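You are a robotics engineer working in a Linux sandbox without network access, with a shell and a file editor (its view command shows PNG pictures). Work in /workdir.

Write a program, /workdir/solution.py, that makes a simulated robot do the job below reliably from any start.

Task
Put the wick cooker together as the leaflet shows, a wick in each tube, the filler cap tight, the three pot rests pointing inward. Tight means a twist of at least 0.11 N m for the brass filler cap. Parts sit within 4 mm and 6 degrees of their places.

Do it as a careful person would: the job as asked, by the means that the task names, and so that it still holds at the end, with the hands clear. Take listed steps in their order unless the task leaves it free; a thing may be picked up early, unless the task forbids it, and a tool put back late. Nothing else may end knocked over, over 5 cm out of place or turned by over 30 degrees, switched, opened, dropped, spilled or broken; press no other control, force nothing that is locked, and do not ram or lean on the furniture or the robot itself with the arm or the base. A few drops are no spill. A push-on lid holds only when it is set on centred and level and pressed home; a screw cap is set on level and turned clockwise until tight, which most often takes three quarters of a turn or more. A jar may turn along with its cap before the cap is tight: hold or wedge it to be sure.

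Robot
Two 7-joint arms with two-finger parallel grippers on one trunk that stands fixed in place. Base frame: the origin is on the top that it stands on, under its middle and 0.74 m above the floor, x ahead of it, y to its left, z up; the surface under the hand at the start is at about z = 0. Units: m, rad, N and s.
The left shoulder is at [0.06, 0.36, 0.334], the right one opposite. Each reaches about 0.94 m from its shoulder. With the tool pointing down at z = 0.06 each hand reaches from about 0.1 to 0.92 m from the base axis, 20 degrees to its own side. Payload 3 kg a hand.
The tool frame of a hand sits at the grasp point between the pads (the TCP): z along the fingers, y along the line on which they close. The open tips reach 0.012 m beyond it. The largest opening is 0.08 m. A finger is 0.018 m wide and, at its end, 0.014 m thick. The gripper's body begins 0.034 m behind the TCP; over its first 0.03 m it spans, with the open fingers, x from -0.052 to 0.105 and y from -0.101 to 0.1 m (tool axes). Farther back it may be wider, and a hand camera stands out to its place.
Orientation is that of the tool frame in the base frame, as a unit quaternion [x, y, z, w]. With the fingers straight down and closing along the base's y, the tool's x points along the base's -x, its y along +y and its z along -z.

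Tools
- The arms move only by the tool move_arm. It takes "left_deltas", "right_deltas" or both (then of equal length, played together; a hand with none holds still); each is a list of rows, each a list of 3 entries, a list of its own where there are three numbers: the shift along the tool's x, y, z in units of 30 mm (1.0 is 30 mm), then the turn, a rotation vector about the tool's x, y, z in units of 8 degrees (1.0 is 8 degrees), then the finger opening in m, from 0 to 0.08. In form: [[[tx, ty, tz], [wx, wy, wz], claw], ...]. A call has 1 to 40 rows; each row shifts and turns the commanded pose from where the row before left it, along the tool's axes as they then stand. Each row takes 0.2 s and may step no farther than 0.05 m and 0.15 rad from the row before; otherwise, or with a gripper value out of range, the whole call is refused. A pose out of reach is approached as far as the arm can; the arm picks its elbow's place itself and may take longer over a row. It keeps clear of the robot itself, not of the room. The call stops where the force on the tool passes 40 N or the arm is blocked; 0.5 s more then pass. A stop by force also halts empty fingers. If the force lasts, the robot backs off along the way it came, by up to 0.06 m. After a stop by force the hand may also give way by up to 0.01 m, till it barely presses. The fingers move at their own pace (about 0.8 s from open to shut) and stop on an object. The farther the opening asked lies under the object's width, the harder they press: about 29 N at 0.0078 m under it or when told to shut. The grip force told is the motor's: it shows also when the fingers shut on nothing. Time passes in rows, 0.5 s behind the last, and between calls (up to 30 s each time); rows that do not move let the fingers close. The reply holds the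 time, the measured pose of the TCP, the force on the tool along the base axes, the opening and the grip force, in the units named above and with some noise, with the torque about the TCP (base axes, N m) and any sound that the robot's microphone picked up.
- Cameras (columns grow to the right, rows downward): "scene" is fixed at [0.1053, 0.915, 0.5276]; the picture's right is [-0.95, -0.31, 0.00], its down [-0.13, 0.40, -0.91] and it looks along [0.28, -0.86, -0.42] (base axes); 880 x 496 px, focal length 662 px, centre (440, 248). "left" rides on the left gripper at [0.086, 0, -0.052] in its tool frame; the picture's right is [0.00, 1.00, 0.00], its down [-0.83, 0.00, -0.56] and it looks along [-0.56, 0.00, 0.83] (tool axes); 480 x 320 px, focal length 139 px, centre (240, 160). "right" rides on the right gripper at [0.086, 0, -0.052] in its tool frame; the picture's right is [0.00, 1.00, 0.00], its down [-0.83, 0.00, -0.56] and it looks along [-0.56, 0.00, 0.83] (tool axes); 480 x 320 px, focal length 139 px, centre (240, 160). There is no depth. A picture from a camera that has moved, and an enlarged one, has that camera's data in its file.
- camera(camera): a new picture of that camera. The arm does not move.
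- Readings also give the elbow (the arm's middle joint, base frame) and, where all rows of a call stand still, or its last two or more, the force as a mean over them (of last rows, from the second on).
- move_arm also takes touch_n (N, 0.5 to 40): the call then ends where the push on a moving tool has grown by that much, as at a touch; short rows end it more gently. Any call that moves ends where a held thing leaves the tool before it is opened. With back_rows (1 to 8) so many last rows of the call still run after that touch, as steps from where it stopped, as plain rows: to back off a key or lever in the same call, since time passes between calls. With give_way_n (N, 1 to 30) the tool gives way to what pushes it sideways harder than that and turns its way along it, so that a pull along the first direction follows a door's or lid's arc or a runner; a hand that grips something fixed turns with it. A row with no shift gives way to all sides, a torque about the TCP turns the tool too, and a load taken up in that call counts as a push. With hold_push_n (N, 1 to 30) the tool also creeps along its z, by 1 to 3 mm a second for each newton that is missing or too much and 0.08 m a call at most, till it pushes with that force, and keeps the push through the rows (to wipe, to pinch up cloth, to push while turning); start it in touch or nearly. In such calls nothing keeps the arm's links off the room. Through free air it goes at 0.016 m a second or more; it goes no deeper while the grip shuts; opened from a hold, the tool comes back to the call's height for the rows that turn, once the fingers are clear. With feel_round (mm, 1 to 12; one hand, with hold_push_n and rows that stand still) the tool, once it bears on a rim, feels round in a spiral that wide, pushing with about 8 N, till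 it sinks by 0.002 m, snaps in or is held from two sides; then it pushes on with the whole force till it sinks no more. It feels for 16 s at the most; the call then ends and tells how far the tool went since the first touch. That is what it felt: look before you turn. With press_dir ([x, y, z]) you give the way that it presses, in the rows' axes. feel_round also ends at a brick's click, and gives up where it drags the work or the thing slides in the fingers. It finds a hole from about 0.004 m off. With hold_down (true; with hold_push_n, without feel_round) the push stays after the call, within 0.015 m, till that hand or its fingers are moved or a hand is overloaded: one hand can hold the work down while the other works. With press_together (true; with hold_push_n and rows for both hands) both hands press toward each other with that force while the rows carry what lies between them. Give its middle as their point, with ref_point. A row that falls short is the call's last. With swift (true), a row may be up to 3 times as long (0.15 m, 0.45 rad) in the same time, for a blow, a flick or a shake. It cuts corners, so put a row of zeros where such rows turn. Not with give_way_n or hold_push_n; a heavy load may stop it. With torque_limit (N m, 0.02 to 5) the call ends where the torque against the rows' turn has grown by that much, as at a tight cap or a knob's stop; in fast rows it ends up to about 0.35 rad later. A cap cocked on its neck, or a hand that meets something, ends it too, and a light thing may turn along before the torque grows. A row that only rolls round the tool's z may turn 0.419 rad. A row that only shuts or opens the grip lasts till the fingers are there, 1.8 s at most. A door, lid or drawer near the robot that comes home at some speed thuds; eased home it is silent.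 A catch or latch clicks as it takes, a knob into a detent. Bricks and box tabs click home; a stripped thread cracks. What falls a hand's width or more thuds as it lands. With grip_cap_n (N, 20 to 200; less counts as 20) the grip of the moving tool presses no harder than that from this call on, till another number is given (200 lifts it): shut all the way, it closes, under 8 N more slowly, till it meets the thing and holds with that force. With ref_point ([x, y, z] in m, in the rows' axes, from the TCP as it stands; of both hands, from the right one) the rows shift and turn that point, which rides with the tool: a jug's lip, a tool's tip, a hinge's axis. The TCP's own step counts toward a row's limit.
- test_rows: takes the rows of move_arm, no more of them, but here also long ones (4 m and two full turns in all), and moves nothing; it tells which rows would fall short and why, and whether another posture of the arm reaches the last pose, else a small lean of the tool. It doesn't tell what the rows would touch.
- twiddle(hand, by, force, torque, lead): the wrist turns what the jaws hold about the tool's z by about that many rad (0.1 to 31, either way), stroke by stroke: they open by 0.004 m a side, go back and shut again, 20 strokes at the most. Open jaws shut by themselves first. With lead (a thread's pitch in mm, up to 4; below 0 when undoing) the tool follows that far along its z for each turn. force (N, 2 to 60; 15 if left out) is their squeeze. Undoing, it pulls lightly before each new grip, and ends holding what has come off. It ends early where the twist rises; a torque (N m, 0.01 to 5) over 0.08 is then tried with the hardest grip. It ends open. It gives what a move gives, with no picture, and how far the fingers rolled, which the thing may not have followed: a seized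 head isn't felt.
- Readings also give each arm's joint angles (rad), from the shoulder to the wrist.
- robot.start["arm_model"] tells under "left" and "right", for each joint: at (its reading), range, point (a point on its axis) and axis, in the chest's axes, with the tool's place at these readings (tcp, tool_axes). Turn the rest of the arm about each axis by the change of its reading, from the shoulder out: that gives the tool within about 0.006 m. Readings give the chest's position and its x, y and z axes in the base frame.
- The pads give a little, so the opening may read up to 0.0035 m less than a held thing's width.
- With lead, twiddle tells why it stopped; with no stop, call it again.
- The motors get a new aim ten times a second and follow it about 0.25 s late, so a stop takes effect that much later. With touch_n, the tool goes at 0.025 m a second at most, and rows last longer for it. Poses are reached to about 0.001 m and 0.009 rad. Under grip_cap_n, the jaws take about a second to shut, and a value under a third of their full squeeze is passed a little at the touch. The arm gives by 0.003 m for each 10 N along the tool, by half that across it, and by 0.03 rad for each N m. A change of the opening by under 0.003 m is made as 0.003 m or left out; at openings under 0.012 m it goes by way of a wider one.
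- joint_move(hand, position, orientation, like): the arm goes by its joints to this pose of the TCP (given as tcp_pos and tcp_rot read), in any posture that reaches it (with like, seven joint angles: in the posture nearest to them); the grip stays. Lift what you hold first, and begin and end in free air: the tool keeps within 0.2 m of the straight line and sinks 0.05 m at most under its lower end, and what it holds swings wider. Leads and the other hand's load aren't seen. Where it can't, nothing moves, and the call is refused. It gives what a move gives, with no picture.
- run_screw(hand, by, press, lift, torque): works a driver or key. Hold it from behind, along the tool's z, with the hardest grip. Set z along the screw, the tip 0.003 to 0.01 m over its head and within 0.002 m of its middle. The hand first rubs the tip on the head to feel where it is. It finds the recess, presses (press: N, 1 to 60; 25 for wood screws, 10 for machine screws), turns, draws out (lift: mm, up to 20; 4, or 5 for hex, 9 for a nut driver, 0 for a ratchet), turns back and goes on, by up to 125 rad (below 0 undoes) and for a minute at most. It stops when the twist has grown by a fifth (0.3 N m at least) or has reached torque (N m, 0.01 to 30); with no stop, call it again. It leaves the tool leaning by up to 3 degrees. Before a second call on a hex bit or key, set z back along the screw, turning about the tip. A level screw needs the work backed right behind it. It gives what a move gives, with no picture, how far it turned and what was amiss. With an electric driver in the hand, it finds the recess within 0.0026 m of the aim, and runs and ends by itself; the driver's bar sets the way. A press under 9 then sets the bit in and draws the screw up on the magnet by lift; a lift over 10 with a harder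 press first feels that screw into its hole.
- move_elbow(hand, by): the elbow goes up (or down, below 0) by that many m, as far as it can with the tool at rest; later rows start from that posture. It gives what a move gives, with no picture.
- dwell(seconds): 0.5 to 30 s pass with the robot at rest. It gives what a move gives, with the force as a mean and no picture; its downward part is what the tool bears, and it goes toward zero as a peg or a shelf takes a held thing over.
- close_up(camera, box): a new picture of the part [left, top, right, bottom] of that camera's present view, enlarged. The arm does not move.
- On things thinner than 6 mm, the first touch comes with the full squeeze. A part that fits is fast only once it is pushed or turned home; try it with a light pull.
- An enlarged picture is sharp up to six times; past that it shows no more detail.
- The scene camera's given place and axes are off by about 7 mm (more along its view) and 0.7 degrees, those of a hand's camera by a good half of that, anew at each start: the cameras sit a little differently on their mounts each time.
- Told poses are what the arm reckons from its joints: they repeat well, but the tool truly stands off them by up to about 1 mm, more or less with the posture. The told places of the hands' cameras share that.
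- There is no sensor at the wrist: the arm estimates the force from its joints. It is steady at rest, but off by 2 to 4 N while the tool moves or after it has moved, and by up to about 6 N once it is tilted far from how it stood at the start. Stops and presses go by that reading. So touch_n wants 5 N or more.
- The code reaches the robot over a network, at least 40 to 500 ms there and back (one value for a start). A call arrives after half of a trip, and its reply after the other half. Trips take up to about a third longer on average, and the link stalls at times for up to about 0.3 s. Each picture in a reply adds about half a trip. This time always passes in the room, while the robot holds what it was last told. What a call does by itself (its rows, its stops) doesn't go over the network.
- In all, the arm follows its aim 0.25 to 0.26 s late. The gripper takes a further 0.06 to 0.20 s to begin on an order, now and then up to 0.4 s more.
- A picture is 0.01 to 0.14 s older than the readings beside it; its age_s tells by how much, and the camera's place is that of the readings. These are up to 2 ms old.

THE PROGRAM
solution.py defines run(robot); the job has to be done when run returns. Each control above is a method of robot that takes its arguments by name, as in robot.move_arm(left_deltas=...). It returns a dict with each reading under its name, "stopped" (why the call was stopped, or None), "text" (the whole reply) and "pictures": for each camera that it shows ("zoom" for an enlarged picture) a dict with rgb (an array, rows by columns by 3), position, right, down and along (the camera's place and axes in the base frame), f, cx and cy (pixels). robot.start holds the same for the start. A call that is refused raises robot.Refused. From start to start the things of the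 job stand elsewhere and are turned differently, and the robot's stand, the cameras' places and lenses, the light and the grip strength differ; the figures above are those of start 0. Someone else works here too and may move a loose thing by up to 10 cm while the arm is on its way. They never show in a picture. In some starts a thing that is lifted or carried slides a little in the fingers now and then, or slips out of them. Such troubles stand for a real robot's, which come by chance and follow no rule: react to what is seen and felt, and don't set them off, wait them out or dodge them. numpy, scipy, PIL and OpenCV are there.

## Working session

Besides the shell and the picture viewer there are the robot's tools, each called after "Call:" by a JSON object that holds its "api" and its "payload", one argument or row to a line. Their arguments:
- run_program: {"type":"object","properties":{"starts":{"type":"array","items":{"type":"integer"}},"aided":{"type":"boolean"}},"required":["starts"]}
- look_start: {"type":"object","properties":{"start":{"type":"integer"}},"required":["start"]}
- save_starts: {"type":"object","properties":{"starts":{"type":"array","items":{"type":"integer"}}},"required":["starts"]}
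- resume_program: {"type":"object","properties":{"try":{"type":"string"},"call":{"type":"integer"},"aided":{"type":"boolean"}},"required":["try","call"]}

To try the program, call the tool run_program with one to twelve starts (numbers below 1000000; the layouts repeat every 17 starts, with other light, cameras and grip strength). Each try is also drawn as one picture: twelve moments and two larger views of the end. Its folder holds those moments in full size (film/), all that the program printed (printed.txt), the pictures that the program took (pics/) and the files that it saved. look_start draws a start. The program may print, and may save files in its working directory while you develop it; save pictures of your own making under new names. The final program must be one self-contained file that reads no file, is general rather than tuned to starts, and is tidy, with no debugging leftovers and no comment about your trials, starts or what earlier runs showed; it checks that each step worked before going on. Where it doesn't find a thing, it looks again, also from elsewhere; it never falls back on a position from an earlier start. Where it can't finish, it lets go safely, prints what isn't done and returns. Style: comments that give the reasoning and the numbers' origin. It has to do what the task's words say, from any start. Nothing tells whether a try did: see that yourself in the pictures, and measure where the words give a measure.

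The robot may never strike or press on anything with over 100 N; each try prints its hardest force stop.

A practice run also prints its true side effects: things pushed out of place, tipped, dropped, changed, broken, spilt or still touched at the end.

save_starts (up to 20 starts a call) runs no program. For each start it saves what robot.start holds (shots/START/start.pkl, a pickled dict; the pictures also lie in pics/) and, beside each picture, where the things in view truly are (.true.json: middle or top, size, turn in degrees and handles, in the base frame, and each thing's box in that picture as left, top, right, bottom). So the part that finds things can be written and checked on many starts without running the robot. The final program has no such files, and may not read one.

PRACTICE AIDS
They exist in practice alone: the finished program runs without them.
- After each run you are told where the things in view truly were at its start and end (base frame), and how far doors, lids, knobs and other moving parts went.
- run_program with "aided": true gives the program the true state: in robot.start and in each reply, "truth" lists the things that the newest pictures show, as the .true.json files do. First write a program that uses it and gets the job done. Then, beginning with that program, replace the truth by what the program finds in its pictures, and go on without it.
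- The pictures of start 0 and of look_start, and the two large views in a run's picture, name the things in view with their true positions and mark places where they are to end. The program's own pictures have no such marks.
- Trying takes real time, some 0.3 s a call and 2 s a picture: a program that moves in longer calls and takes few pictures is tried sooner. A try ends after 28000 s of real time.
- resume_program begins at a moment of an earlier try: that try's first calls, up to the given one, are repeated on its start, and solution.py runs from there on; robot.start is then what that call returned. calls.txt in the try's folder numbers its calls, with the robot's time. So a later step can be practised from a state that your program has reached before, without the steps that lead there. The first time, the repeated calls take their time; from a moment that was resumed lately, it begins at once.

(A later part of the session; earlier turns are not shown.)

```bash
cd /workdir && cat src/a_head.py src/b_arm.py src/c_parts.py
```

```text
"""Puts the wick cooker together."""
from collections import namedtuple

import cv2
import numpy as np
from scipy.optimize import least_squares
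from scipy.spatial.transform import Rotation

UP = np.array([0., 0., 1.])
OPEN = .08


class Trouble(Exception):
    """A step went wrong in a way that a new look and another attempt may mend."""


# ----------------------------------------------------------------------------------------------
# Geometry
# ----------------------------------------------------------------------------------------------
def unit(v):
    return v / np.maximum(np.linalg.norm(v, axis=-1, keepdims=True), 1e-12)


def wrap(angle):
    return (angle + np.pi) % (2 * np.pi) - np.pi


def turn(rotvec):
    return Rotation.from_rotvec(rotvec).as_matrix()


def rotvec_of(matrix):
    return Rotation.from_matrix(matrix).as_rotvec()


def swing(axis):
    """The rotation vector of the shortest turn from straight up to this axis."""
    side = np.cross(UP, axis)
    return unit(side) * np.arctan2(np.linalg.norm(side), axis[2])


def heading(angle):
    return np.stack([np.cos(angle), np.sin(angle), np.zeros_like(angle)], -1)


def tool_rotation(yaw, lean=0.):
    """Fingers down with the camera looking towards `yaw`; a lean swings the fingers that way too."""
    return turn(UP * yaw) @ turn([0., -lean, 0.]) @ np.diag([-1., 1., -1.])


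class Pose:
    """A place and three axes; called with points, it takes them from its own frame to the outer one."""

    def __init__(self, p=(0., 0., 0.), R=np.eye(3)):
        self.p, self.R = np.array(p, float), np.array(R, float)

    def __call__(self, points):
        return np.asarray(points) @ self.R.T + self.p

    def __matmul__(self, other):
        return Pose(self(other.p), self.R @ other.R)

    def inverse(self):
        return Pose(-self.p @ self.R, self.R.T)

    def shifted(self, by):
        return Pose(self.p + by, self.R)
# ----------------------------------------------------------------------------------------------
# Arms
# ----------------------------------------------------------------------------------------------
class Arm:
    """One arm: its kinematics, and moves to poses in the base frame.

    Rows count from the commanded pose, which the robot does not tell, so it is tracked here (`aim`).
    """

    def __init__(self, robot, side):
        self.robot, self.side = robot, side
        start = robot.start
        model = {key: np.array(value) for key, value in start['arm_model'][side].items()}
        chest = Pose(start['chest position'], np.array(start['chest axes']).T)
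        self.model_joints, self.limits = model['at'], model['range']
        self.pivots, self.axes = chest(model['point']), unit(model['axis'] @ chest.R.T)
        self.model_tool = chest @ Pose(model['tcp'], Rotation.from_matrix(model['tool_axes'].T).as_matrix())
        self.read(start)
        self.aim = self.tool
        self.jaw = min(self.width, OPEN)
        self.load, self.hold = None, None  # the part in the fingers, and its pose in the tool frame
        self.mount = np.zeros(6)  # the camera's true shift and turn against its told place
        self.cast = np.zeros(3)
        self.lens = View(start['pictures'][side], self)
        self.eye = self.tool.inverse() @ self.lens.told

    def read(self, reply):
        self.tool = Pose(reply[self.side + '_tcp_pos'], Rotation.from_quat(reply[self.side + '_tcp_rot']).as_matrix())
        self.width = reply[self.side + '_grip_width']
        self.force = np.array(reply[self.side + '_contact_force'])
        self.torque = np.array(reply[self.side + '_ft_torque'])
        self.joints = np.array(reply[self.side + '_joint angles'])
        return reply

    def chain(self, joints):
        """For rows of joint angles: a point on each joint's axis, the axes, and the tool's place and axes."""
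        R, shift = np.tile(np.eye(3), (len(joints), 1, 1)), np.zeros((len(joints), 3))
        pivots, axes = [], []
        for j in range(7):
            pivots.append(R @ self.pivots[j] + shift)
            axes.append(R @ self.axes[j])
            step = turn(axes[j] * (joints[:, j, None] - self.model_joints[j]))
            R, shift = step @ R, np.einsum('nij,nj->ni', step, shift - pivots[j]) + pivots[j]
        return np.stack(pivots, 1), np.stack(axes, 1), R @ self.model_tool.p + shift, R @ self.model_tool.R

    def postures(self, poses):
        """Joint angles for these tool poses, and the room (rad) that they leave; below 0 is out of reach.

        A weak spring holds the third and fifth joints near 0, so that the elbow stands upright.
        """
        goal_p, goal_R = np.array([pose.p for pose in poses]), np.array([pose.R for pose in poses])
        reach = goal_p - .2 * goal_R[:, :, 2] - self.pivots[0]
        joints = np.tile([0., 0., 0., 2.2, 0., 1.1, 0.], (len(poses), 1))
        joints[:, 0] = np.arctan2(reach[:, 1], reach[:, 0]) * self.axes[0, 2]
        for step, stiffness in enumerate(np.geomspace(1e-2, 1e-6, 16)):
            pivots, axes, p, R = self.chain(joints)
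            miss = np.c_[goal_p - p, .3 * rotvec_of(goal_R @ R.transpose(0, 2, 1))]
            if step == 0:
                joints[:, 6] += np.einsum('ni,ni->n', miss[:, 3:] / .3, axes[:, 6])
                continue
            J = np.concatenate([np.cross(axes, p[:, None] - pivots), .3 * axes], 2)
            spring = stiffness * np.array([0, 0, 8, 0, 1, 0, 0])
            change = np.linalg.solve(J @ J.transpose(0, 2, 1) + np.diag(spring + stiffness / 4),
                                     J @ miss[:, :, None] - (spring * joints)[:, :, None])[:, :, 0]
            joints += change / np.maximum(1, np.abs(change).max(1, keepdims=True) / .5)
        middle = self.limits[6].mean()
        joints[:, 6] = middle + wrap(joints[:, 6] - middle)
        room = np.minimum(joints - self.limits[:, 0], self.limits[:, 1] - joints).min(1)
        # Keep off the stretched elbow and the twisted forearm, where small moves need large turns.
        room = np.minimum.reduce([room, joints[:, 3] - .7, 1.5 - np.abs(joints[:, 4]), .8 - np.abs(joints[:, 2])])
        return joints, np.where(np.linalg.norm(miss, axis=1) < .001, room, -1.)

    def swing_to(self, pose, joints):
        """Travel through free air by the joints: long ways in rows would let the elbow wander off."""
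        try:
            reply = self.read(self.robot.joint_move(hand=self.side, position=pose.p.tolist(), like=joints.tolist(),
                                                    orientation=Rotation.from_matrix(pose.R).as_quat().tolist()))
        except self.robot.Refused as refusal:
            return str(refusal)
        return self.arrive(reply, pose, .0)

    def arrive(self, reply, pose, gain):
        miss, twist = self.tool.p - pose.p, rotvec_of(pose.R.T @ self.tool.R)
        if reply['stopped'] or np.linalg.norm(miss) > .005 or np.linalg.norm(twist) > .04:
            self.aim = self.tool
            return reply['stopped'] or 'fell short'
        self.aim = Pose(pose.p + gain * miss, pose.R @ turn(gain * twist))
        return None

    def rows(self, poses):
        rows = []
        for before, after in zip([self.aim] + poses, poses):
            step = before.inverse() @ after
            rows.append([(step.p / .03).tolist(), (rotvec_of(step.R) / np.radians(8)).tolist(), float(self.jaw)])
        return rows

    def go(self, pose, step=.02, **options):
        """Move in a straight line, `step` metres a row; returns why the robot stopped early, or None."""
        first, spin = self.aim, rotvec_of(self.aim.R.T @ pose.R)
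        length = np.linalg.norm(pose.p - first.p)
        steps = np.ones(int(np.ceil(max(length / step, np.linalg.norm(spin) / .1, 1))))
        if len(steps) > 1:
            steps = np.r_[.4, steps, .4]  # a gentle start and end
        poses = [Pose(first.p + s * (pose.p - first.p), first.R @ turn(s * spin))
                 for s in np.cumsum(steps) / steps.sum()]
        for index in range(0, len(poses), 40):
            part = poses[index:index + 40]
            reply = self.read(self.robot.move_arm(**{self.side + '_deltas': self.rows(part)}, **options))
            # Joint friction leaves a random miss of up to 1 mm; only a lasting one is a drift of the aim.
            stop = self.arrive(reply, part[-1], .3 if length > .02 else 0.)
            if stop:
                return stop
        return None

    def set_jaw(self, opening):
        self.jaw = opening
        self.go(self.aim)
        return self.width

    def picture(self, points=None):
        """A view from where the hand is, enlarged as far as these points allow."""
        size, share = np.array(self.lens.logs.shape[1::-1]), 1.
        if points is not None:
            at = self.lens.pixels(self.lens.tool(self.tool.inverse()(points)))
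            at = np.clip(at, 0, size)
            share = max((np.ptp(at, axis=0) / size).max(), 1 / 6)  # past six times there is no more detail
        if share < .95:
            span = np.ceil(share * size).astype(int)
            corner = np.clip((at.min(0) + at.max(0) - span) / 2, 0, size - span).astype(int)
            picture = self.robot.close_up(camera=self.side, box=np.r_[corner, corner + span].tolist())['pictures']['zoom']
        else:
            picture = self.robot.camera(camera=self.side)['pictures'][self.side]
        view = View(picture, self)
        self.tool = view.tool = view.told @ self.eye.inverse()  # the arm may have settled since its last reading
        return view
# ----------------------------------------------------------------------------------------------
# The kit. Sizes are in metres, measured in close-up pictures. A part's frame has its origin in
# the middle of its foot and z along its axis; a rest's x points along its arm, the tank's x at
# its filler neck.
# ----------------------------------------------------------------------------------------------
class Shape:
    """A part as the edges that a camera sees of it, and as points that a hand has to keep off."""

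    def __init__(self, height, radius):
        self.height, self.radius = height, radius
        self.creases = np.zeros((0, 13))  # point, direction, the two faces' normals, always visible
        self.barrels = []
        self.screens = []  # cylinders that block the sight: middle, radius, low, high, hollow
        self.skin = np.zeros((0, 3))

    def crease(self, points, along, first_face, second_face, marked):
        """Add edge points. A marked edge shows against the part itself, any other only in outline."""
        columns = np.broadcast_arrays(points, along, first_face, second_face)
        self.creases = np.vstack([self.creases, np.c_[np.hstack(columns), np.full(len(points), marked)]])

    def ring(self, radius, z, face=UP, marked=True, at=(0., 0., 0.)):
        out = heading(np.linspace(0, 2 * np.pi, int(16 + 900 * radius), endpoint=False))
        self.crease(at + radius * out + z * UP, np.cross(UP, out), face, out, marked)
        return self

    def line(self, first, last, first_face=UP, second_face=UP, marked=True, pitch=.003):
        count = int(np.linalg.norm(last - first) / pitch) + 2
        shares = np.linspace(0, 1, count + 2)[1:-1, None]
        self.crease(first + shares * (last - first), unit(last - first), first_face, second_face, marked)

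    def loop(self, pose, half_x, half_y, pitch=.003):
        corners = pose(np.array([[1, 1, 0], [-1, 1, 0], [-1, -1, 0], [1, -1, 0]]) * [half_x, half_y, 0])
        for first, last in zip(corners, np.roll(corners, 1, 0)):
            self.line(first, last, pitch=pitch)

    def drum(self, radius, low, high, marked=False, hollow=False):
        """A cylinder, with `marked` for its top edge."""
        self.barrels.append((radius, low, high))
        self.screens.append((np.zeros(3), radius, low, high, hollow))
        return self.ring(radius, high, UP, marked).ring(radius, low, -UP, False).bulk(radius, low, high)

    def bulk(self, radius, low, high, at=(0., 0., 0.)):
        """Points on a cylinder's wall, close enough together that no finger passes between them."""
        around = radius * heading(np.linspace(0, 2 * np.pi, int(6 + 1200 * radius), endpoint=False))
        levels = np.linspace(high, low, int((high - low) / .012) + 1)
        self.skin = np.vstack([self.skin] + [at + around + z * UP for z in levels])
        return self

    def edges(self, eye):
        """Points on the edges that show from `eye`, and the edges' directions."""
        point, along, first, second = np.split(self.creases[:, :12], 4, axis=1)
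        facing = np.array([np.sum(face * (eye - point), 1) > 0 for face in (first, second)])
        shown = np.where(self.creases[:, 12] > 0, facing.any(0), facing[0] != facing[1])
        points, directions = [point[shown]], [along[shown]]
        for radius, low, high in self.barrels:
            if np.hypot(*eye[:2]) > 1.2 * radius:
                levels = np.linspace(low, high, int((high - low) / .003) + 3)[1:-1, None] * UP
                for side in (1, -1):
                    grazing = np.arctan2(eye[1], eye[0]) + side * np.arccos(radius / np.hypot(*eye[:2]))
                    points.append(radius * heading(grazing) + levels)
                    directions.append(np.tile(UP, (len(levels), 1)))
        return np.vstack(points), np.vstack(directions)

    def hides(self, points, eye):
        """Which points the part hides from the eye, all in its own frame."""
        ray = eye - points
        rise = np.where(np.abs(ray[..., 2]) < 1e-9, 1e-9, ray[..., 2])
        hidden = np.zeros(rise.shape, bool)
        for middle, radius, low, high, hollow in self.screens:
            start, flat = (points - middle)[..., :2], ray[..., :2]
            # The stretch of each ray that lies between the cylinder's foot and top.
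            first, last = np.clip(np.sort([(z - points[..., 2]) / rise for z in (low, high)], 0), .015, 1)
            nearest = np.clip(-np.sum(start * flat, -1) / (np.sum(flat**2, -1) + 1e-12), first, last)
            inside = [np.linalg.norm(start + t[..., None] * flat, axis=-1) < radius for t in (nearest, first, last)]
            hidden |= (last > first) & inside[0] & ~(hollow & inside[1] & inside[2])
        return hidden


def sleeve_shape(inner, outer, height):
    return Shape(height, outer).drum(outer, 0, height, marked=True, hollow=True).ring(inner, height)


def rest_shape():
    """A flat iron angle, 5 mm thick: a leg 12 mm wide and a tapering arm."""
    shape = Shape(.128, .04)
    corners = np.array([[-6, 0, 0], [6, 0, 0], [6, 0, 110], [40, 0, 116], [40, 0, 128], [-6, 0, 128]]) / 1000
    for first, last in zip(corners, np.roll(corners, -1, 0)):
        for face in np.array([[0., 1., 0.], [0., -1., 0.]]):
            out = unit(np.cross([0, 1, 0], first - last))
            shape.line(first + .0025 * face, last + .0025 * face, face, -out, marked=False)
    shape.skin = np.vstack([shape.creases[::2, :3], corners])
    shape.screens = [(np.array([x, 0, 0]), .006, .112 * (x > 0), .128, False) for x in (0, .012, .023, .034)]
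    return shape


BOARD_TOP, BOARD_HALF = .008, np.array([.15, .36])
TANK_TOP, PLATE_TOP, TUBE_TOP, SOCKET_TOP, NECK_TOP = .055, .065, .108, .085, .0695
TUBE_BORE = .00525
NECK = np.array([.087, 0., 0.])
TUBES = .038 * heading(np.radians([30, 90, 150, 210, 270, 330]))
SOCKETS = [Pose(.085 * heading(angle), turn(UP * (angle + np.pi))) for angle in np.radians([60, 180, 300])]


def tank_shape():
    shape = Shape(TUBE_TOP, .106).ring(.007, NECK_TOP, at=NECK).bulk(.01, NECK_TOP, NECK_TOP, NECK)
    for tube in TUBES:
        shape.ring(TUBE_BORE, TUBE_TOP, at=tube).ring(.0075, TUBE_TOP, at=tube).bulk(.0075, PLATE_TOP, TUBE_TOP, tube)
    shape.screens = [(tube, .0075, PLATE_TOP, TUBE_TOP, False) for tube in TUBES]
    shape.screens.append((np.zeros(3), .102, 0, TANK_TOP, False))
    for socket in SOCKETS:
        shape.loop(socket.shifted(SOCKET_TOP * UP), .0073, .0038)
        shape.loop(socket.shifted(SOCKET_TOP * UP), .0095, .006)
        shape.bulk(.01, TANK_TOP, SOCKET_TOP, socket.p)
    shape.ring(.0625, .0625, marked=False).ring(.0625, TANK_TOP, -UP, marked=False)
    shape.ring(.102, TANK_TOP, marked=False)
    for radius in np.arange(.102, 0, -.016):
        shape.bulk(radius, *2 * [TANK_TOP if radius > .0625 else PLATE_TOP + .009 * (radius < .025)])
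    return shape.bulk(.106, 0, .048)


def board_shape():
    shape = Shape(BOARD_TOP, .39)
    shape.loop(Pose(BOARD_TOP * UP), *BOARD_HALF, pitch=.012)
    return shape


SHAPES = {
    'board': board_shape(),
    'tank': tank_shape(),
    'cap': Shape(.016, .0134).drum(.0133, .0008, .0158, marked=True).bulk(.006, .016, .016),
    'wick': Shape(.066, .0045).drum(.0045, .0015, .0647).ring(.003, .066, marked=False),
    'narrow': sleeve_shape(.0264, .0289, .0845),
    'wide': sleeve_shape(.0472, .0495, .0845),
    'shield': sleeve_shape(.064, .0663, .092),
    'spreader': Shape(.026, .03).drum(.03, .0097, .0115).drum(.007, .014, .026, marked=True).bulk(.018, .0115, .0115),
    'rest': rest_shape(),
}


class Part:
    """A thing of the job, and where it was last seen."""

    def __init__(self, kind, pose):
        self.kind, self.shape, self.pose = kind, SHAPES[kind], pose
        self.seat = None  # its pose in the tank's frame, once it is mounted

    def middle(self):
        return self.pose(self.shape.height / 2 * UP)

    def skin(self):
        return self.pose(self.shape.skin)

    def hides(self, points, eye):
        own = self.pose.inverse()
        return self.shape.hides(own(points), own(eye))
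```

```bash
cd /workdir && cat src/d_see.py src/e_find.py
```

```text
# ----------------------------------------------------------------------------------------------
# Seeing
# ----------------------------------------------------------------------------------------------
def ramp(value, zero, one):
    return np.clip((value - zero) / (one - zero), 0, 1)


class View:
    """A picture of a hand's camera, with what is needed to look up points of the room in it."""

    def __init__(self, picture, arm):
        self.arm, self.tool, self.opening = arm, arm.tool, arm.width
        axes = np.array([picture['right'], picture['down'], picture['along']]).T
        self.told = Pose(picture['position'], Rotation.from_matrix(axes).as_matrix())
        self.f, self.centre = picture['f'], np.array([picture['cx'], picture['cy']]) - .5
        # In logarithms a colour cast or a shadow is a mere offset; the 6 keeps the grain of black in bounds.
        self.logs = cv2.GaussianBlur(np.log(picture['rgb'].astype(np.float32) + 6), (0, 0), .6)

    def camera(self, mount=None):
        mount = self.arm.mount if mount is None else mount
        return self.told @ Pose(mount[:3], turn(mount[3:]))

    def pixels(self, points, mount=None):
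        local = self.camera(mount).inverse()(points)
        return self.centre + self.f * local[..., :2] / np.maximum(local[..., 2:], .005)

    def sample(self, points):
        at = self.pixels(points).astype(np.float32)
        return cv2.remap(self.logs, at, None, cv2.INTER_LINEAR, borderMode=cv2.BORDER_REPLICATE)

    def shows(self, points):
        """Which points lie in the picture and not behind the fingers or the palm."""
        at = self.pixels(points)
        shown = np.all((at > 2) & (at < np.array(self.logs.shape[1::-1]) - 3), -1)
        eye = self.tool.inverse()(self.camera().p)
        ray = self.tool.inverse()(points) - eye
        for x in (.01, 0., -.01):  # the fingers' front, middle and back
            share = (x - eye[0]) / np.minimum(ray[..., 0], -1e-6)
            side, z = np.abs(eye[1] + share * ray[..., 1]) - self.opening / 2, eye[2] + share * ray[..., 2]
            above_pad = np.maximum(-.007 - z, 0)
            finger = (z < .0135) & (side > .2 * above_pad - .001) & (side < .016 + .6 * above_pad)
            shown &= ~((share < 1.1) & (finger | (z < -.031)))
        return shown

    def edge_offsets(self, points, along, reach):
        """Search across each model edge: the way searched, how far along it an edge lies, and its contrast."""
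        ray = points - self.camera().p
        across = unit(np.cross(along, ray))
        pixel = np.median(ray @ self.camera().R[:, 2]) / self.f
        reach = max(reach, 2.5 * pixel)
        step = max(pixel / 2, reach / 16)
        offsets = step * np.arange(-int(reach / step) - 3, int(reach / step) + 4)
        strip = points[:, None] + offsets[:, None] * across[:, None]
        profile = sum(np.exp(self.sample(strip + k * min(2 * pixel, .0007) * along[:, None])) for k in (-1, 0, 1))
        profile /= profile.mean(1, keepdims=True)  # logarithms would pull a blurred edge to its dark side
        contrast = np.linalg.norm(profile[:, 4:] + profile[:, 3:-1] - profile[:, 1:-3] - profile[:, :-4], axis=2) / 2
        before, here, after, offsets = contrast[:, :-2], contrast[:, 1:-1], contrast[:, 2:], offsets[3:-3]
        merit = (here >= np.maximum(before, after)) * np.sqrt(here) * np.exp(-1.5 * (offsets / reach)**2)
        best = np.arange(len(points)), merit.argmax(1)
        before, here, after = before[best], here[best], after[best]
        vertex = np.clip(.5 * (after - before) / np.maximum(2 * here - before - after, 1e-6), -.5, .5)
        return across, offsets[best[1]] + step * vertex, here * (merit[best] > 0), pixel


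class Fit:
    """Draws a part's outline onto the edges in some views.

    `slack` is how far the part's pose may be off: three shifts and three turns in `frame`. Edges that
    `others` hide are left out. `support` is the share of the outline that the pictures bear out.
    """

    def __init__(self, part, views, slack, frame=None, others=()):
        self.part, self.views, self.slack = part, views, np.maximum(slack, 1e-7)
        self.frame = frame or Pose(part.middle())
        self.others = [other for other in others if other is not part]
        self.change, self.support = np.zeros(6), 0.

    def pose(self, change=None):
        change = self.change if change is None else change
        return self.frame @ Pose(change[:3], turn(change[3:])) @ self.frame.inverse() @ self.part.pose

    def outline(self, view, pose):
        eye = view.camera().p
        points, along = self.part.shape.edges(pose.inverse()(eye))
        used = view.shows(pose(points))
        for other in self.others:
            used &= ~other.hides(pose(points), eye)
        return view, points[used], along[used]

    def descend(self, change, reach):
        """Follow the nearest edges from this start, looking ever less far; keep the result if it is the best."""
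        borne = []
        for scale in np.geomspace(reach, .0007, 4):
            outlines = [self.outline(view, self.pose(change)) for view in self.views]
            for _ in range(2):
                pose, borne = self.pose(change), []
                normal, pull = np.diag(self.slack**-2.), -change * self.slack**-2.
                for view, points, along in (outline for outline in outlines if len(outline[1]) > 8):
                    across, offset, contrast, pixel = view.edge_offsets(pose(points), along @ pose.R.T, scale)
                    spread = max(scale / 3, pixel * .7)
                    # Grain gives contrasts up to .03; neighbouring points err alike, hence the 2 in the weight.
                    found = ramp(contrast, .03, .1)
                    weight = found / (1 + (offset / spread)**2)**2 / (2 * spread)**2
                    J = np.c_[across @ self.frame.R, np.cross(pose(points) - self.frame(change[:3]), across) @ self.frame.R]
                    normal, pull = normal + J.T @ (J * weight[:, None]), pull + J.T @ (weight * offset)
                    borne.append(found * (np.abs(offset) < max(.0005, pixel)))
                change = change + np.linalg.solve(normal, pull)
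        support = np.concatenate(borne).mean() if borne else 0.
        if support > self.support + .01:
            self.change, self.support = change, support
        return self

    def search(self, reach=.004):
        """Try starts all over the slack, then hop by a wall's thickness: a rim has two edges to mistake."""
        self.descend(np.zeros(6), reach)
        hops = np.r_[np.minimum(self.slack[:3], .0023), np.zeros(3)]
        for steps, scale in ((self.slack * 1.5, reach), (hops, .0015), (hops, .0015)):
            best = self.change
            for step in np.r_[np.diag(steps), -np.diag(steps)]:
                if self.support < .87 and np.abs(step * [1, 1, 1, .05, .05, .05]).max() > .002:
                    self.descend(best + step, scale)
            if scale < reach and best is self.change:
                break
        return self


def tint(view, logs):
    """Red and blue against green, and lightness against the board, with the camera's cast taken out."""
    red, green, blue = np.moveaxis(logs - view.arm.cast, -1, 0)
    return red - green, blue - green, green


# What the things measure as (red, blue, light): board (-.3, .33, 0), bench (0, -.11, .5), enamel
# (-.5, -.2, any), brass (.22, -.9, any), cotton (0, 0, .5), iron (0, 0, -.5), or (-.2, .25, -.9) where it mirrors the board.
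BOARD_LOGS = np.array([-.3, 0., .33])
COLOURS = {
    'blue': lambda red, blue, light: ramp(blue - red, .35, .5),
    'green': lambda red, blue, light: ramp(-red, .08, .18) * ramp(blue, .08, -.02),
    'brass': lambda red, blue, light: ramp(-blue - red, .3, .5) * ramp(red, -.08, .05),
    'cotton': lambda red, blue, light: ramp(light, -.1, .15) * ramp(np.abs(red), .22, .12) * ramp(blue, -.1, -.05),
    'iron': lambda red, blue, light: ramp(light + .7 * (np.abs(red) + np.abs(blue)), .05, -.2) * ramp(blue, -.15, -.05),
}


def colour_cast(view):
    """The camera's cast and brightness, from the board, which is by far the largest blue thing."""
    blueness = view.logs[..., 2] - view.logs[..., 0]
    blue = (blueness > .4) & (view.logs[..., 2] - view.logs[..., 1] > .12)
    if blue.mean() < .01:
        raise Trouble('the blue board is not in sight')
    return np.median(view.logs[blue], 0) - BOARD_LOGS


class Chart:
    """The views redrawn as seen from straight above, level by level, where they agree on what is there."""

    def __init__(self, views, middle, half, pitch=.002):
        self.views, self.pitch = views, pitch
        xs, ys = (np.arange(m - h, m + h, pitch) for m, h in zip(middle, np.broadcast_to(half, 2)))
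        self.grid = np.stack(np.meshgrid(xs, ys, [0.], indexing='ij'), -1)[:, :, 0]
        self.levels = {}

    def level(self, z):
        z = round(z, 3)
        if z not in self.levels:
            points = self.grid + z * UP
            self.levels[z] = [(view, view.sample(points), view.shows(points)) for view in self.views]
        return self.levels[z]

    def mean(self, z, measure):
        total = sum(measure(view, logs) * shown for view, logs, shown in self.level(z))
        return total / np.maximum(sum(shown for _, _, shown in self.level(z)), min(1.5, len(self.views)))

    def colour(self, name, z):
        return self.mean(z, lambda view, logs: COLOURS[name](*tint(view, logs))).astype(np.float32)

    def grain(self, z):
        """Edges as complex numbers of twice their normal's angle, so that their sign drops out."""
        def measure(view, logs):
            slope = cv2.Sobel(logs, -1, 0, 1) + 1j * cv2.Sobel(logs, -1, 1, 0)
            square = (slope**2).sum(2)
            return square / (np.abs(square) + .6)
        return self.mean(z, measure)

    def gather(self, image, offsets, weights=1.):
        """The mean of the image over these offsets from every place."""
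        cells = np.round(np.asarray(offsets)[:, :2] / self.pitch).astype(int)
        size = np.abs(cells).max()
        kernel = np.zeros((2 * size + 1, 2 * size + 1), np.float32)
        np.add.at(kernel, tuple((cells + size).T), weights / len(cells))
        return cv2.filter2D(image.astype(np.float32), -1, kernel, borderType=cv2.BORDER_CONSTANT)

    def peaks(self, score, least, apart, count):
        """The cells of the best scores, at least `apart` from each other."""
        score = score.copy()
        for _ in range(count):
            cell = np.unravel_index(score.argmax(), score.shape)
            if score[cell] < least:
                return
            yield cell
            score[np.linalg.norm(self.grid - self.grid[cell], axis=2) < apart] = -1
# ----------------------------------------------------------------------------------------------
# Finding things
# ----------------------------------------------------------------------------------------------
def circle(radius, count=48):
    return radius * heading(np.linspace(0, 2 * np.pi, count, endpoint=False))


def disc(radius):
    return np.r_[circle(radius, 16), circle(radius / 2, 8)]


def blob_score(chart, colour, levels, inside, outside):
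    """How well a patch of this colour stands out at these heights. Squaring favours what all views agree on."""
    images = [chart.colour(colour, z)**2 for z in levels]
    return np.mean([chart.gather(image, inside) - chart.gather(image, outside) for image in images], 0)


def rim_score(chart, radius, z):
    """How much of a circle of this radius is drawn by edges that run along it."""
    grain, around = chart.grain(z), circle(radius, 120)
    twice = np.exp(2j * np.arctan2(around[:, 1], around[:, 0]))
    score = chart.gather(grain.real, around, twice.real) + chart.gather(grain.imag, around, twice.imag)
    return cv2.GaussianBlur(score, (0, 0), .002 / chart.pitch)


def guesses(kind, chart, count):
    """Rough upright poses for a thing of this kind, the likeliest first."""
    shape = SHAPES[kind]
    top, yaws, least = BOARD_TOP + shape.height, np.zeros(1), .6
    if kind == 'board':
        yaws, least = np.radians(np.arange(-20, 21, 2)), .3
        border = shape.creases[:, :3]
        scores = [blob_score(chart, 'blue', [BOARD_TOP], (border * [.9, .96, 0]) @ spin.T, (border * [1.1, 1.04, 0]) @ spin.T)
                  for spin in turn(yaws[:, None] * UP)]
    elif kind == 'tank':
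        least = .2
        scores = [blob_score(chart, 'green', [BOARD_TOP + TANK_TOP], np.r_[circle(.098), circle(.072)],
                             np.r_[circle(.106), circle(.058)])]
    elif kind == 'cap':
        scores, least = [blob_score(chart, 'brass', [top - .004], disc(.009), circle(.021))], .45
    elif kind == 'spreader':
        scores = [blob_score(chart, 'iron', [.018], disc(.023), circle(.038))]
    elif kind == 'wick':
        scores = [blob_score(chart, 'cotton', top - np.array([.003, .013, .023]), disc(.003), circle(.009))]
    elif kind == 'rest':
        yaws = np.radians(np.arange(0, 360, 10))
        leg = blob_score(chart, 'iron', top - np.array([.03, .05, .07]), disc(.003), circle(.014))
        arm = np.arange(0, .04, .002)[:, None] * [1, 0, 0]
        flanks = np.r_[arm + [0, .01, 0], arm - [0, .01, 0], [[.05, 0, 0]] * 8, [[-.016, 0, 0]] * 8]
        scores = [(leg + blob_score(chart, 'iron', [top - .004], arm @ spin.T, flanks @ spin.T)) / 2
                  for spin in turn(yaws[:, None] * UP)]
    else:
        least = .4
        scores = [np.max([rim_score(chart, shape.radius - .0013, top + z) for z in (-.008, -.002, .004)], 0)]
    scores = np.array(scores)
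    for cell in chart.peaks(scores.max(0), least, .025, count):
        yaw = yaws[scores[:, cell[0], cell[1]].argmax()]
        yield Part(kind, Pose(chart.grid[cell] + BOARD_TOP * UP * (kind != 'board'), turn(UP * yaw)))


# How far (rad) a thing leans when it stands across the board's edge, or in its holder.
LEAN = {'cap': .3, 'spreader': .17, 'narrow': .14, 'wide': .1, 'shield': .07, 'wick': .02, 'rest': .025}


def locate(part, views, others=(), reach=.005):
    """Fit a loose part near its rough pose. It is tilted about the feature that it was found by."""
    pivot = Pose(part.pose((.01 if part.kind == 'spreader' else part.shape.height) * UP))
    slack = [.004, .004, .003, LEAN[part.kind], LEAN[part.kind], .08 * (part.kind == 'rest')]
    free = Fit(part, views, slack, pivot, others).search(reach)
    found = free.pose()
    if part.kind == 'rest' or found.R[2, 2] < np.cos(.15):
        return free
    # A small tilt is hard to tell from none, and none is far more likely.
    upright = Part(part.kind, Pose(found(part.shape.height * UP) - part.shape.height * UP))
    level = Fit(upright, views, [.002, .002, .002, 0, 0, 0], others=[o for o in others if o is not part]).search(.002)
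    return level if level.support > free.support - .08 else free


def tube_mouth(view, near):
    """The middle of the dark hole at `near`: it ends where the light is halfway up to that of the brass rim."""
    rays, radii = circle(1, 24), np.arange(.001, .009, .00005)
    for _ in range(5):
        light = np.exp(view.sample(near + radii[:, None] * rays[:, None])[..., 0])
        rim = radii[(light > (light.max(1) + light.min(1))[:, None] / 2).argmax(1)]
        near = near + 1.6 * np.mean(rim[:, None] * rays, 0)
    return near if rim.std() < .0004 and abs(rim.mean() - TUBE_BORE) < .0008 else None


def sight_tubes(view, middle):
    """Where the empty tubes' mouths seem to lie, to a camera that may stand a centimetre off."""
    def glint(view, logs):
        return COLOURS['brass'](*tint(view, logs)) * ramp(tint(view, logs)[2], -1, 0)

    chart = Chart([view], middle, .09, .001)
    brass = chart.mean(middle[2] + TUBE_TOP, glint)
    rings = cv2.dilate(chart.gather(brass, circle(.0064)) - chart.gather(brass, circle(.003)), np.ones((5, 5)))
    rings = cv2.blur(rings, (3, 3))
    stars = [TUBES @ turn(UP * angle).T for angle in np.radians(np.arange(0, 60, 1.5))]
    scores = np.array([chart.gather(rings, star) for star in stars])
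    for cell in chart.peaks(scores.max(0), .1, 1, 1):
        star = chart.grid[cell] + stars[scores.argmax(0)[cell]] + (middle[2] + TUBE_TOP) * UP
        mouths = [tube_mouth(view, near) for near in star]
        return np.array([mouth for mouth in mouths if mouth is not None])
    return np.zeros((0, 3))


def solve_mount(views, middle):
    """The camera's shift and turn on its mount that make all views agree on the tubes, and the tank's pose."""
    seen = [(view, sight_tubes(view, middle)) for view in views]
    seen = [(view, mouths) for view, mouths in seen if len(mouths) == 6]
    if len(seen) < 4:
        raise Trouble('the tubes could not be made out')
    spoke = seen[0][1][0] - seen[0][1].mean(0)
    first = Pose(middle, turn(UP * (np.arctan2(spoke[1], spoke[0]) - np.pi / 6)))
    sightings = []
    for view, mouths in seen:
        order = np.argmax(TUBES @ first.R.T @ (mouths - mouths.mean(0)).T, 1)
        sightings.append((view, view.pixels(mouths[order])))

    def placed(x):
        return Pose(first.p + x[6:9], first.R @ turn(UP * x[9]))

    def misses(x):
        mouths = placed(x)(TUBES + TUBE_TOP * UP)
        off = [(view.pixels(mouths, x[:6]) - pixels) * .15 / view.f / .0002 for view, pixels in sightings]
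        return np.r_[np.ravel(off), x[:3] / .01, x[3:6] / .02, x[8] / .002]

    result = least_squares(misses, np.zeros(10), x_scale=.001)
    if result.fun[:-7].std() > 2:
        raise Trouble('the views of the tubes do not agree')
    return result.x[:6], placed(result.x)


def turn_tank(tank, views, others=()):
    """Fit the tank whichever way it is turned: brass shows at its neck, with the cap on or off."""
    chart = Chart(views, tank.pose.p, .12)
    brass = chart.colour('brass', BOARD_TOP + NECK_TOP)
    brass = chart.gather(brass, np.r_[circle(.008), circle(.01)]) - chart.gather(brass, circle(.02))
    spokes = chart.grid - tank.pose.p
    fits = []
    for cell in chart.peaks(brass * (np.abs(np.linalg.norm(spokes[..., :2], axis=2) - NECK[0]) < .008), .12, .03, 3):
        turned = Part('tank', Pose(tank.pose.p, turn(UP * np.arctan2(spokes[cell][1], spokes[cell][0]))))
        # A fit that is a third of a turn off matches all but the neck, so the brass counts too.
        fits.append((Fit(turned, views, [.003, .003, .0005, 0, 0, .03], others=others).search(), brass[cell]))
    return max(fits, key=lambda pair: pair[0].support + .3 * pair[1], default=[None])[0]
```

```bash
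cd /workdir && cat src/f_room.py
```

```text
# ----------------------------------------------------------------------------------------------
# Keeping clear
# ----------------------------------------------------------------------------------------------
# The hand as boxes in the tool frame: from (x, |y|, z) to (x, |y|, z). A finger's y counts from its pad.
FINGER = np.array([[-.009, 0, -.007, .009, .014, .012],
                   [-.011, .001, -.02, .011, .021, -.007],
                   [-.011, .003, -.035, .011, .029, -.02]])
BODY = np.array([[-.023, -.102, -.06, .023, .102, -.034],
                 [-.031, -.102, -.11, .031, .102, -.06],
                 [-.055, -.018, -.09, .11, .018, -.045],
                 [-.046, -.046, -.2, .046, .046, -.11]])
ARM_RADII = np.array([.085, .075, .075, .06])  # at the elbow, the forearm, the wrist and the last joint
TALLEST = .14  # a pot rest in its holder


def corners(boxes):
    points = np.array([box[[x, y, z]] for box in boxes for x in (0, 3) for y in (1, 4) for z in (2, 5)])
    return np.r_[points, points * [1, -1, 1]]


def box_gap(boxes, points):
    """How far the nearest of these points is from the boxes; below 0 if one is inside."""
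    folded = np.c_[points[:, 0], np.abs(points[:, 1]), points[:, 2]][:, None]
    out = np.maximum(boxes[:, :3] - folded, folded - boxes[:, 3:])
    return np.min(np.linalg.norm(np.maximum(out, 0), axis=2) + np.minimum(out.max(2), 0), initial=1.)


class Bench:
    """What is known of the work place, and moves that keep clear of it."""

    def __init__(self, arms):
        self.arms = arms
        self.board = Pose([.36, 0, 0])  # a cautious stand-in until the board has been seen
        self.tank, self.parts = None, []
        self.holders = np.zeros((0, 3))
        self.ground = TALLEST  # the height to stay above while the parts' places are unknown

    def things(self):
        for arm in self.arms:
            if arm.load:
                arm.load.pose = arm.tool @ arm.hold
        return self.parts + [self.tank] * bool(self.tank)

    def move_tank(self, pose):
        self.tank.pose = pose
        for part in self.parts:
            if part.seat:
                part.pose = pose @ part.seat

    def room(self, points):
        """The distance of points from the bench, the walls and the leaflet, which are placed from the board."""
        x, y, z = np.moveaxis(self.board.inverse()(points), -1, 0)
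        board = np.maximum.reduce([np.abs(x) - BOARD_HALF[0], np.abs(y) - BOARD_HALF[1], z - BOARD_TOP])
        leaflet = np.maximum.reduce([(z - 1.4 * (x - .163)) / 1.72, z - .27, np.abs(y) - .3])
        return np.minimum.reduce([z - self.ground, board, leaflet, .38 - x, y + .6])

    def links(self, arm, joints):
        """Points along an arm from its elbow to its wrist."""
        pivots = arm.chain(joints)[0]
        return np.stack([pivots[:, 3], (pivots[:, 3] + pivots[:, 5]) / 2, pivots[:, 5], pivots[:, 6]], 1)

    def gaps(self, arm, joints, opening, target=None, carrying=False):
        """For each posture, how far the fingers and the rest of the arm stay from all else, the other arm parked."""
        other = self.arms[arm is self.arms[0]]
        fingers, body = FINGER + [0, opening / 2, 0] * 2, BODY
        if carrying:
            skin = arm.hold(arm.load.shape.skin)
            wide = np.abs(skin[:, 1]).max()
            body = np.r_[BODY, [np.r_[skin.min(0), skin.max(0)] * [1, 0, 1, 1, 0, 1] + [0, -wide, 0, 0, wide, 0]]]
        skins = [thing.skin() for thing in self.things() if thing not in (target, arm.load)]
        others = np.vstack(skins + [self.holders, self.parking(other)(corners(BODY))])
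        own = target.skin() if target else np.zeros((0, 3))
        posts = [(each.pivots[0][:2], .1) for each in self.arms] + [(np.zeros(2), .06)]  # the arms' feet, the trunk
        idle, links = self.links(other, other.postures([self.parking(other)])[0])[0], self.links(arm, joints)
        tips, hull = corners(fingers), corners(body)
        gaps = []
        for p, R, link in zip(*arm.chain(joints)[2:], links):
            outer = np.r_[hull @ R.T + p, link[2:]]
            padding = np.r_[np.zeros(len(hull)), ARM_RADII[2:]]
            near = (others[others[:, 2] > min(outer[:, 2].min(), p[2] - .02) - .04] - p) @ R
            gaps.append((
                min(box_gap(fingers, near[np.abs(near).max(1) < .11]), self.room(tips @ R.T + p).min()),
                min(box_gap(body, np.r_[near, (own - p) @ R]), self.room(hull @ R.T + p).min(),
                    np.min(self.room(link) - ARM_RADII),
                    np.min(np.linalg.norm(outer[:, None] - idle, axis=2) - padding[:, None] - ARM_RADII),
                    min(np.min(np.linalg.norm(outer[:, :2] - foot, axis=1) - padding) - radius for foot, radius in posts))))
        return np.array(gaps)

    def route(self, arm, goal):
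        """The lowest way to the goal: straight up, across by the joints, straight down."""
        ready = Pose([.42, .8 * arm.pivots[0][1], .42], tool_rotation(0))
        ways = []
        for detour in ([], [ready]):
            for height in np.arange(.1, .47, .04):
                stops = [pose.shifted(max(height - pose.p[2], 0) * UP) for pose in [arm.aim] + detour + [goal]]
                joints, room = arm.postures(stops)
                if arm.aim.p[2] >= height:
                    joints[0], room[0] = arm.joints, 1.
                if room.min() > 0:
                    path = np.vstack([np.linspace(first, last, 14) for first, last in zip(joints, joints[1:])])
                    gaps = self.gaps(arm, path, arm.jaw, carrying=bool(arm.load)).min(1)
                    if gaps.min() > .02:
                        return stops, joints
                    if gaps.min() > min(.005, gaps[0] - .001):
                        ways.append((gaps[1:].min(), stops, joints))
        if not ways:
            raise Trouble('there is no clear way for the %s arm' % arm.side)
        return max(ways, key=lambda way: way[0])[1:]  # near a wall or an arm's foot, no way is wide

    def travel(self, arm, goal):
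        stops, joints = self.route(arm, goal)
        stop = arm.go(stops[0]) if stops[0].p[2] > arm.aim.p[2] + .001 else None
        for pose, first, last in zip(stops[1:], joints, joints[1:]):
            # Short swings keep the robot to the path that was checked.
            waypoints = np.linspace(first, last, int(np.abs(last - first)[:6].max() / 1.) + 2)[1:]
            poses = [Pose(p, R) for p, R in zip(*arm.chain(waypoints)[2:])]
            for waypoint, posture in zip(poses[:-1] + [pose], waypoints):
                stop = stop or arm.swing_to(waypoint, posture)
        if not stop and stops[-1].p[2] > goal.p[2] + .001:
            stop = arm.go(goal, .015)
        if stop:
            raise Trouble('the %s arm stopped on its way: %s' % (arm.side, stop))

    def parking(self, arm):
        """Where an arm waits for the other: the left one out to its side, the right one high up by the wall."""
        return Pose([.4, .7, .42] if arm.side == 'left' else [.45, self.board.p[1] - .43, .6], tool_rotation(0))

    def park(self, arm):
        if np.linalg.norm(arm.aim.p - self.parking(arm).p) > .02:
            self.travel(arm, self.parking(arm))

    def take_turn(self, arm):
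        self.park(self.arms[arm is self.arms[0]])

    def hidden(self, points, eyes, subject=None):
        """For each eye, the share of these points that things other than the subject hide."""
        hidden = np.zeros((len(eyes), len(points)), bool)
        for thing in self.things():
            if thing is not subject and not any(thing is arm.load for arm in self.arms):
                hidden |= thing.hides(points[None], np.array(eyes)[:, None])
        return hidden.mean(1)

    def viewpoints(self, arm, middle, distance):
        """Tool poses in reach from which the camera has `middle` in sight, clear of the fingertips."""
        poses = []
        # The tool leans back by the first angle; the second is that from the fingers' axis to the line of sight.
        for lean, off_axis in np.radians([(0, 28), (-45, 17)]):
            for yaw in np.radians(np.arange(0, 360, 15)):
                R = tool_rotation(yaw, lean)
                sight = R @ [-np.sin(off_axis), 0, np.cos(off_axis)]
                poses += [Pose(middle - scale * distance * sight - R @ arm.eye.p, R) for scale in (1, 1.25, 1.6)]
        joints, room = arm.postures(poses)
        return [pose for pose, spare in zip(poses, room) if spare > .1], joints[room > .1]

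    def look(self, arm, points, distance, count=1, subject=None, unlike=()):
        """Pictures of these points from `count` sides, which also differ from the eyes in `unlike`."""
        self.take_turn(arm)
        middle = (points.min(0) + points.max(0)) / 2
        poses, joints = self.viewpoints(arm, middle, distance)
        views, unlike = [], [unit(eye - middle) for eye in unlike]
        if not poses:
            return views
        eyes = np.array([pose(arm.eye.p) for pose in poses])
        cost = 8 * np.linalg.norm(eyes - middle, axis=1) / distance
        if subject:
            cost += 10 * self.hidden(subject.skin()[::len(subject.shape.skin) // 20 + 1], eyes, subject)
        while len(views) < count and np.isfinite(cost).any():
            apart = np.min([np.linalg.norm(unit(eyes - middle) - way, axis=1) for way in unlike] + [np.full(len(eyes), .7)], 0)
            # The same wrist angle in every view would leave a camera's mount poorly known.
            alike = sum(.5 * (np.abs(np.array([pose.R[2, 2] for pose in poses]) - view.tool.R[2, 2]) < .05) for view in views)
            best = np.argmin(cost + .5 * np.linalg.norm(joints - arm.joints, axis=1) - 8 * apart + alike)
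            cost[best] = np.inf
            if self.gaps(arm, joints[best, None], arm.jaw).min() > .025:
                self.travel(arm, poses[best])
                views.append(arm.picture(points))
                unlike.append(unit(eyes[best] - middle))
        return views
```

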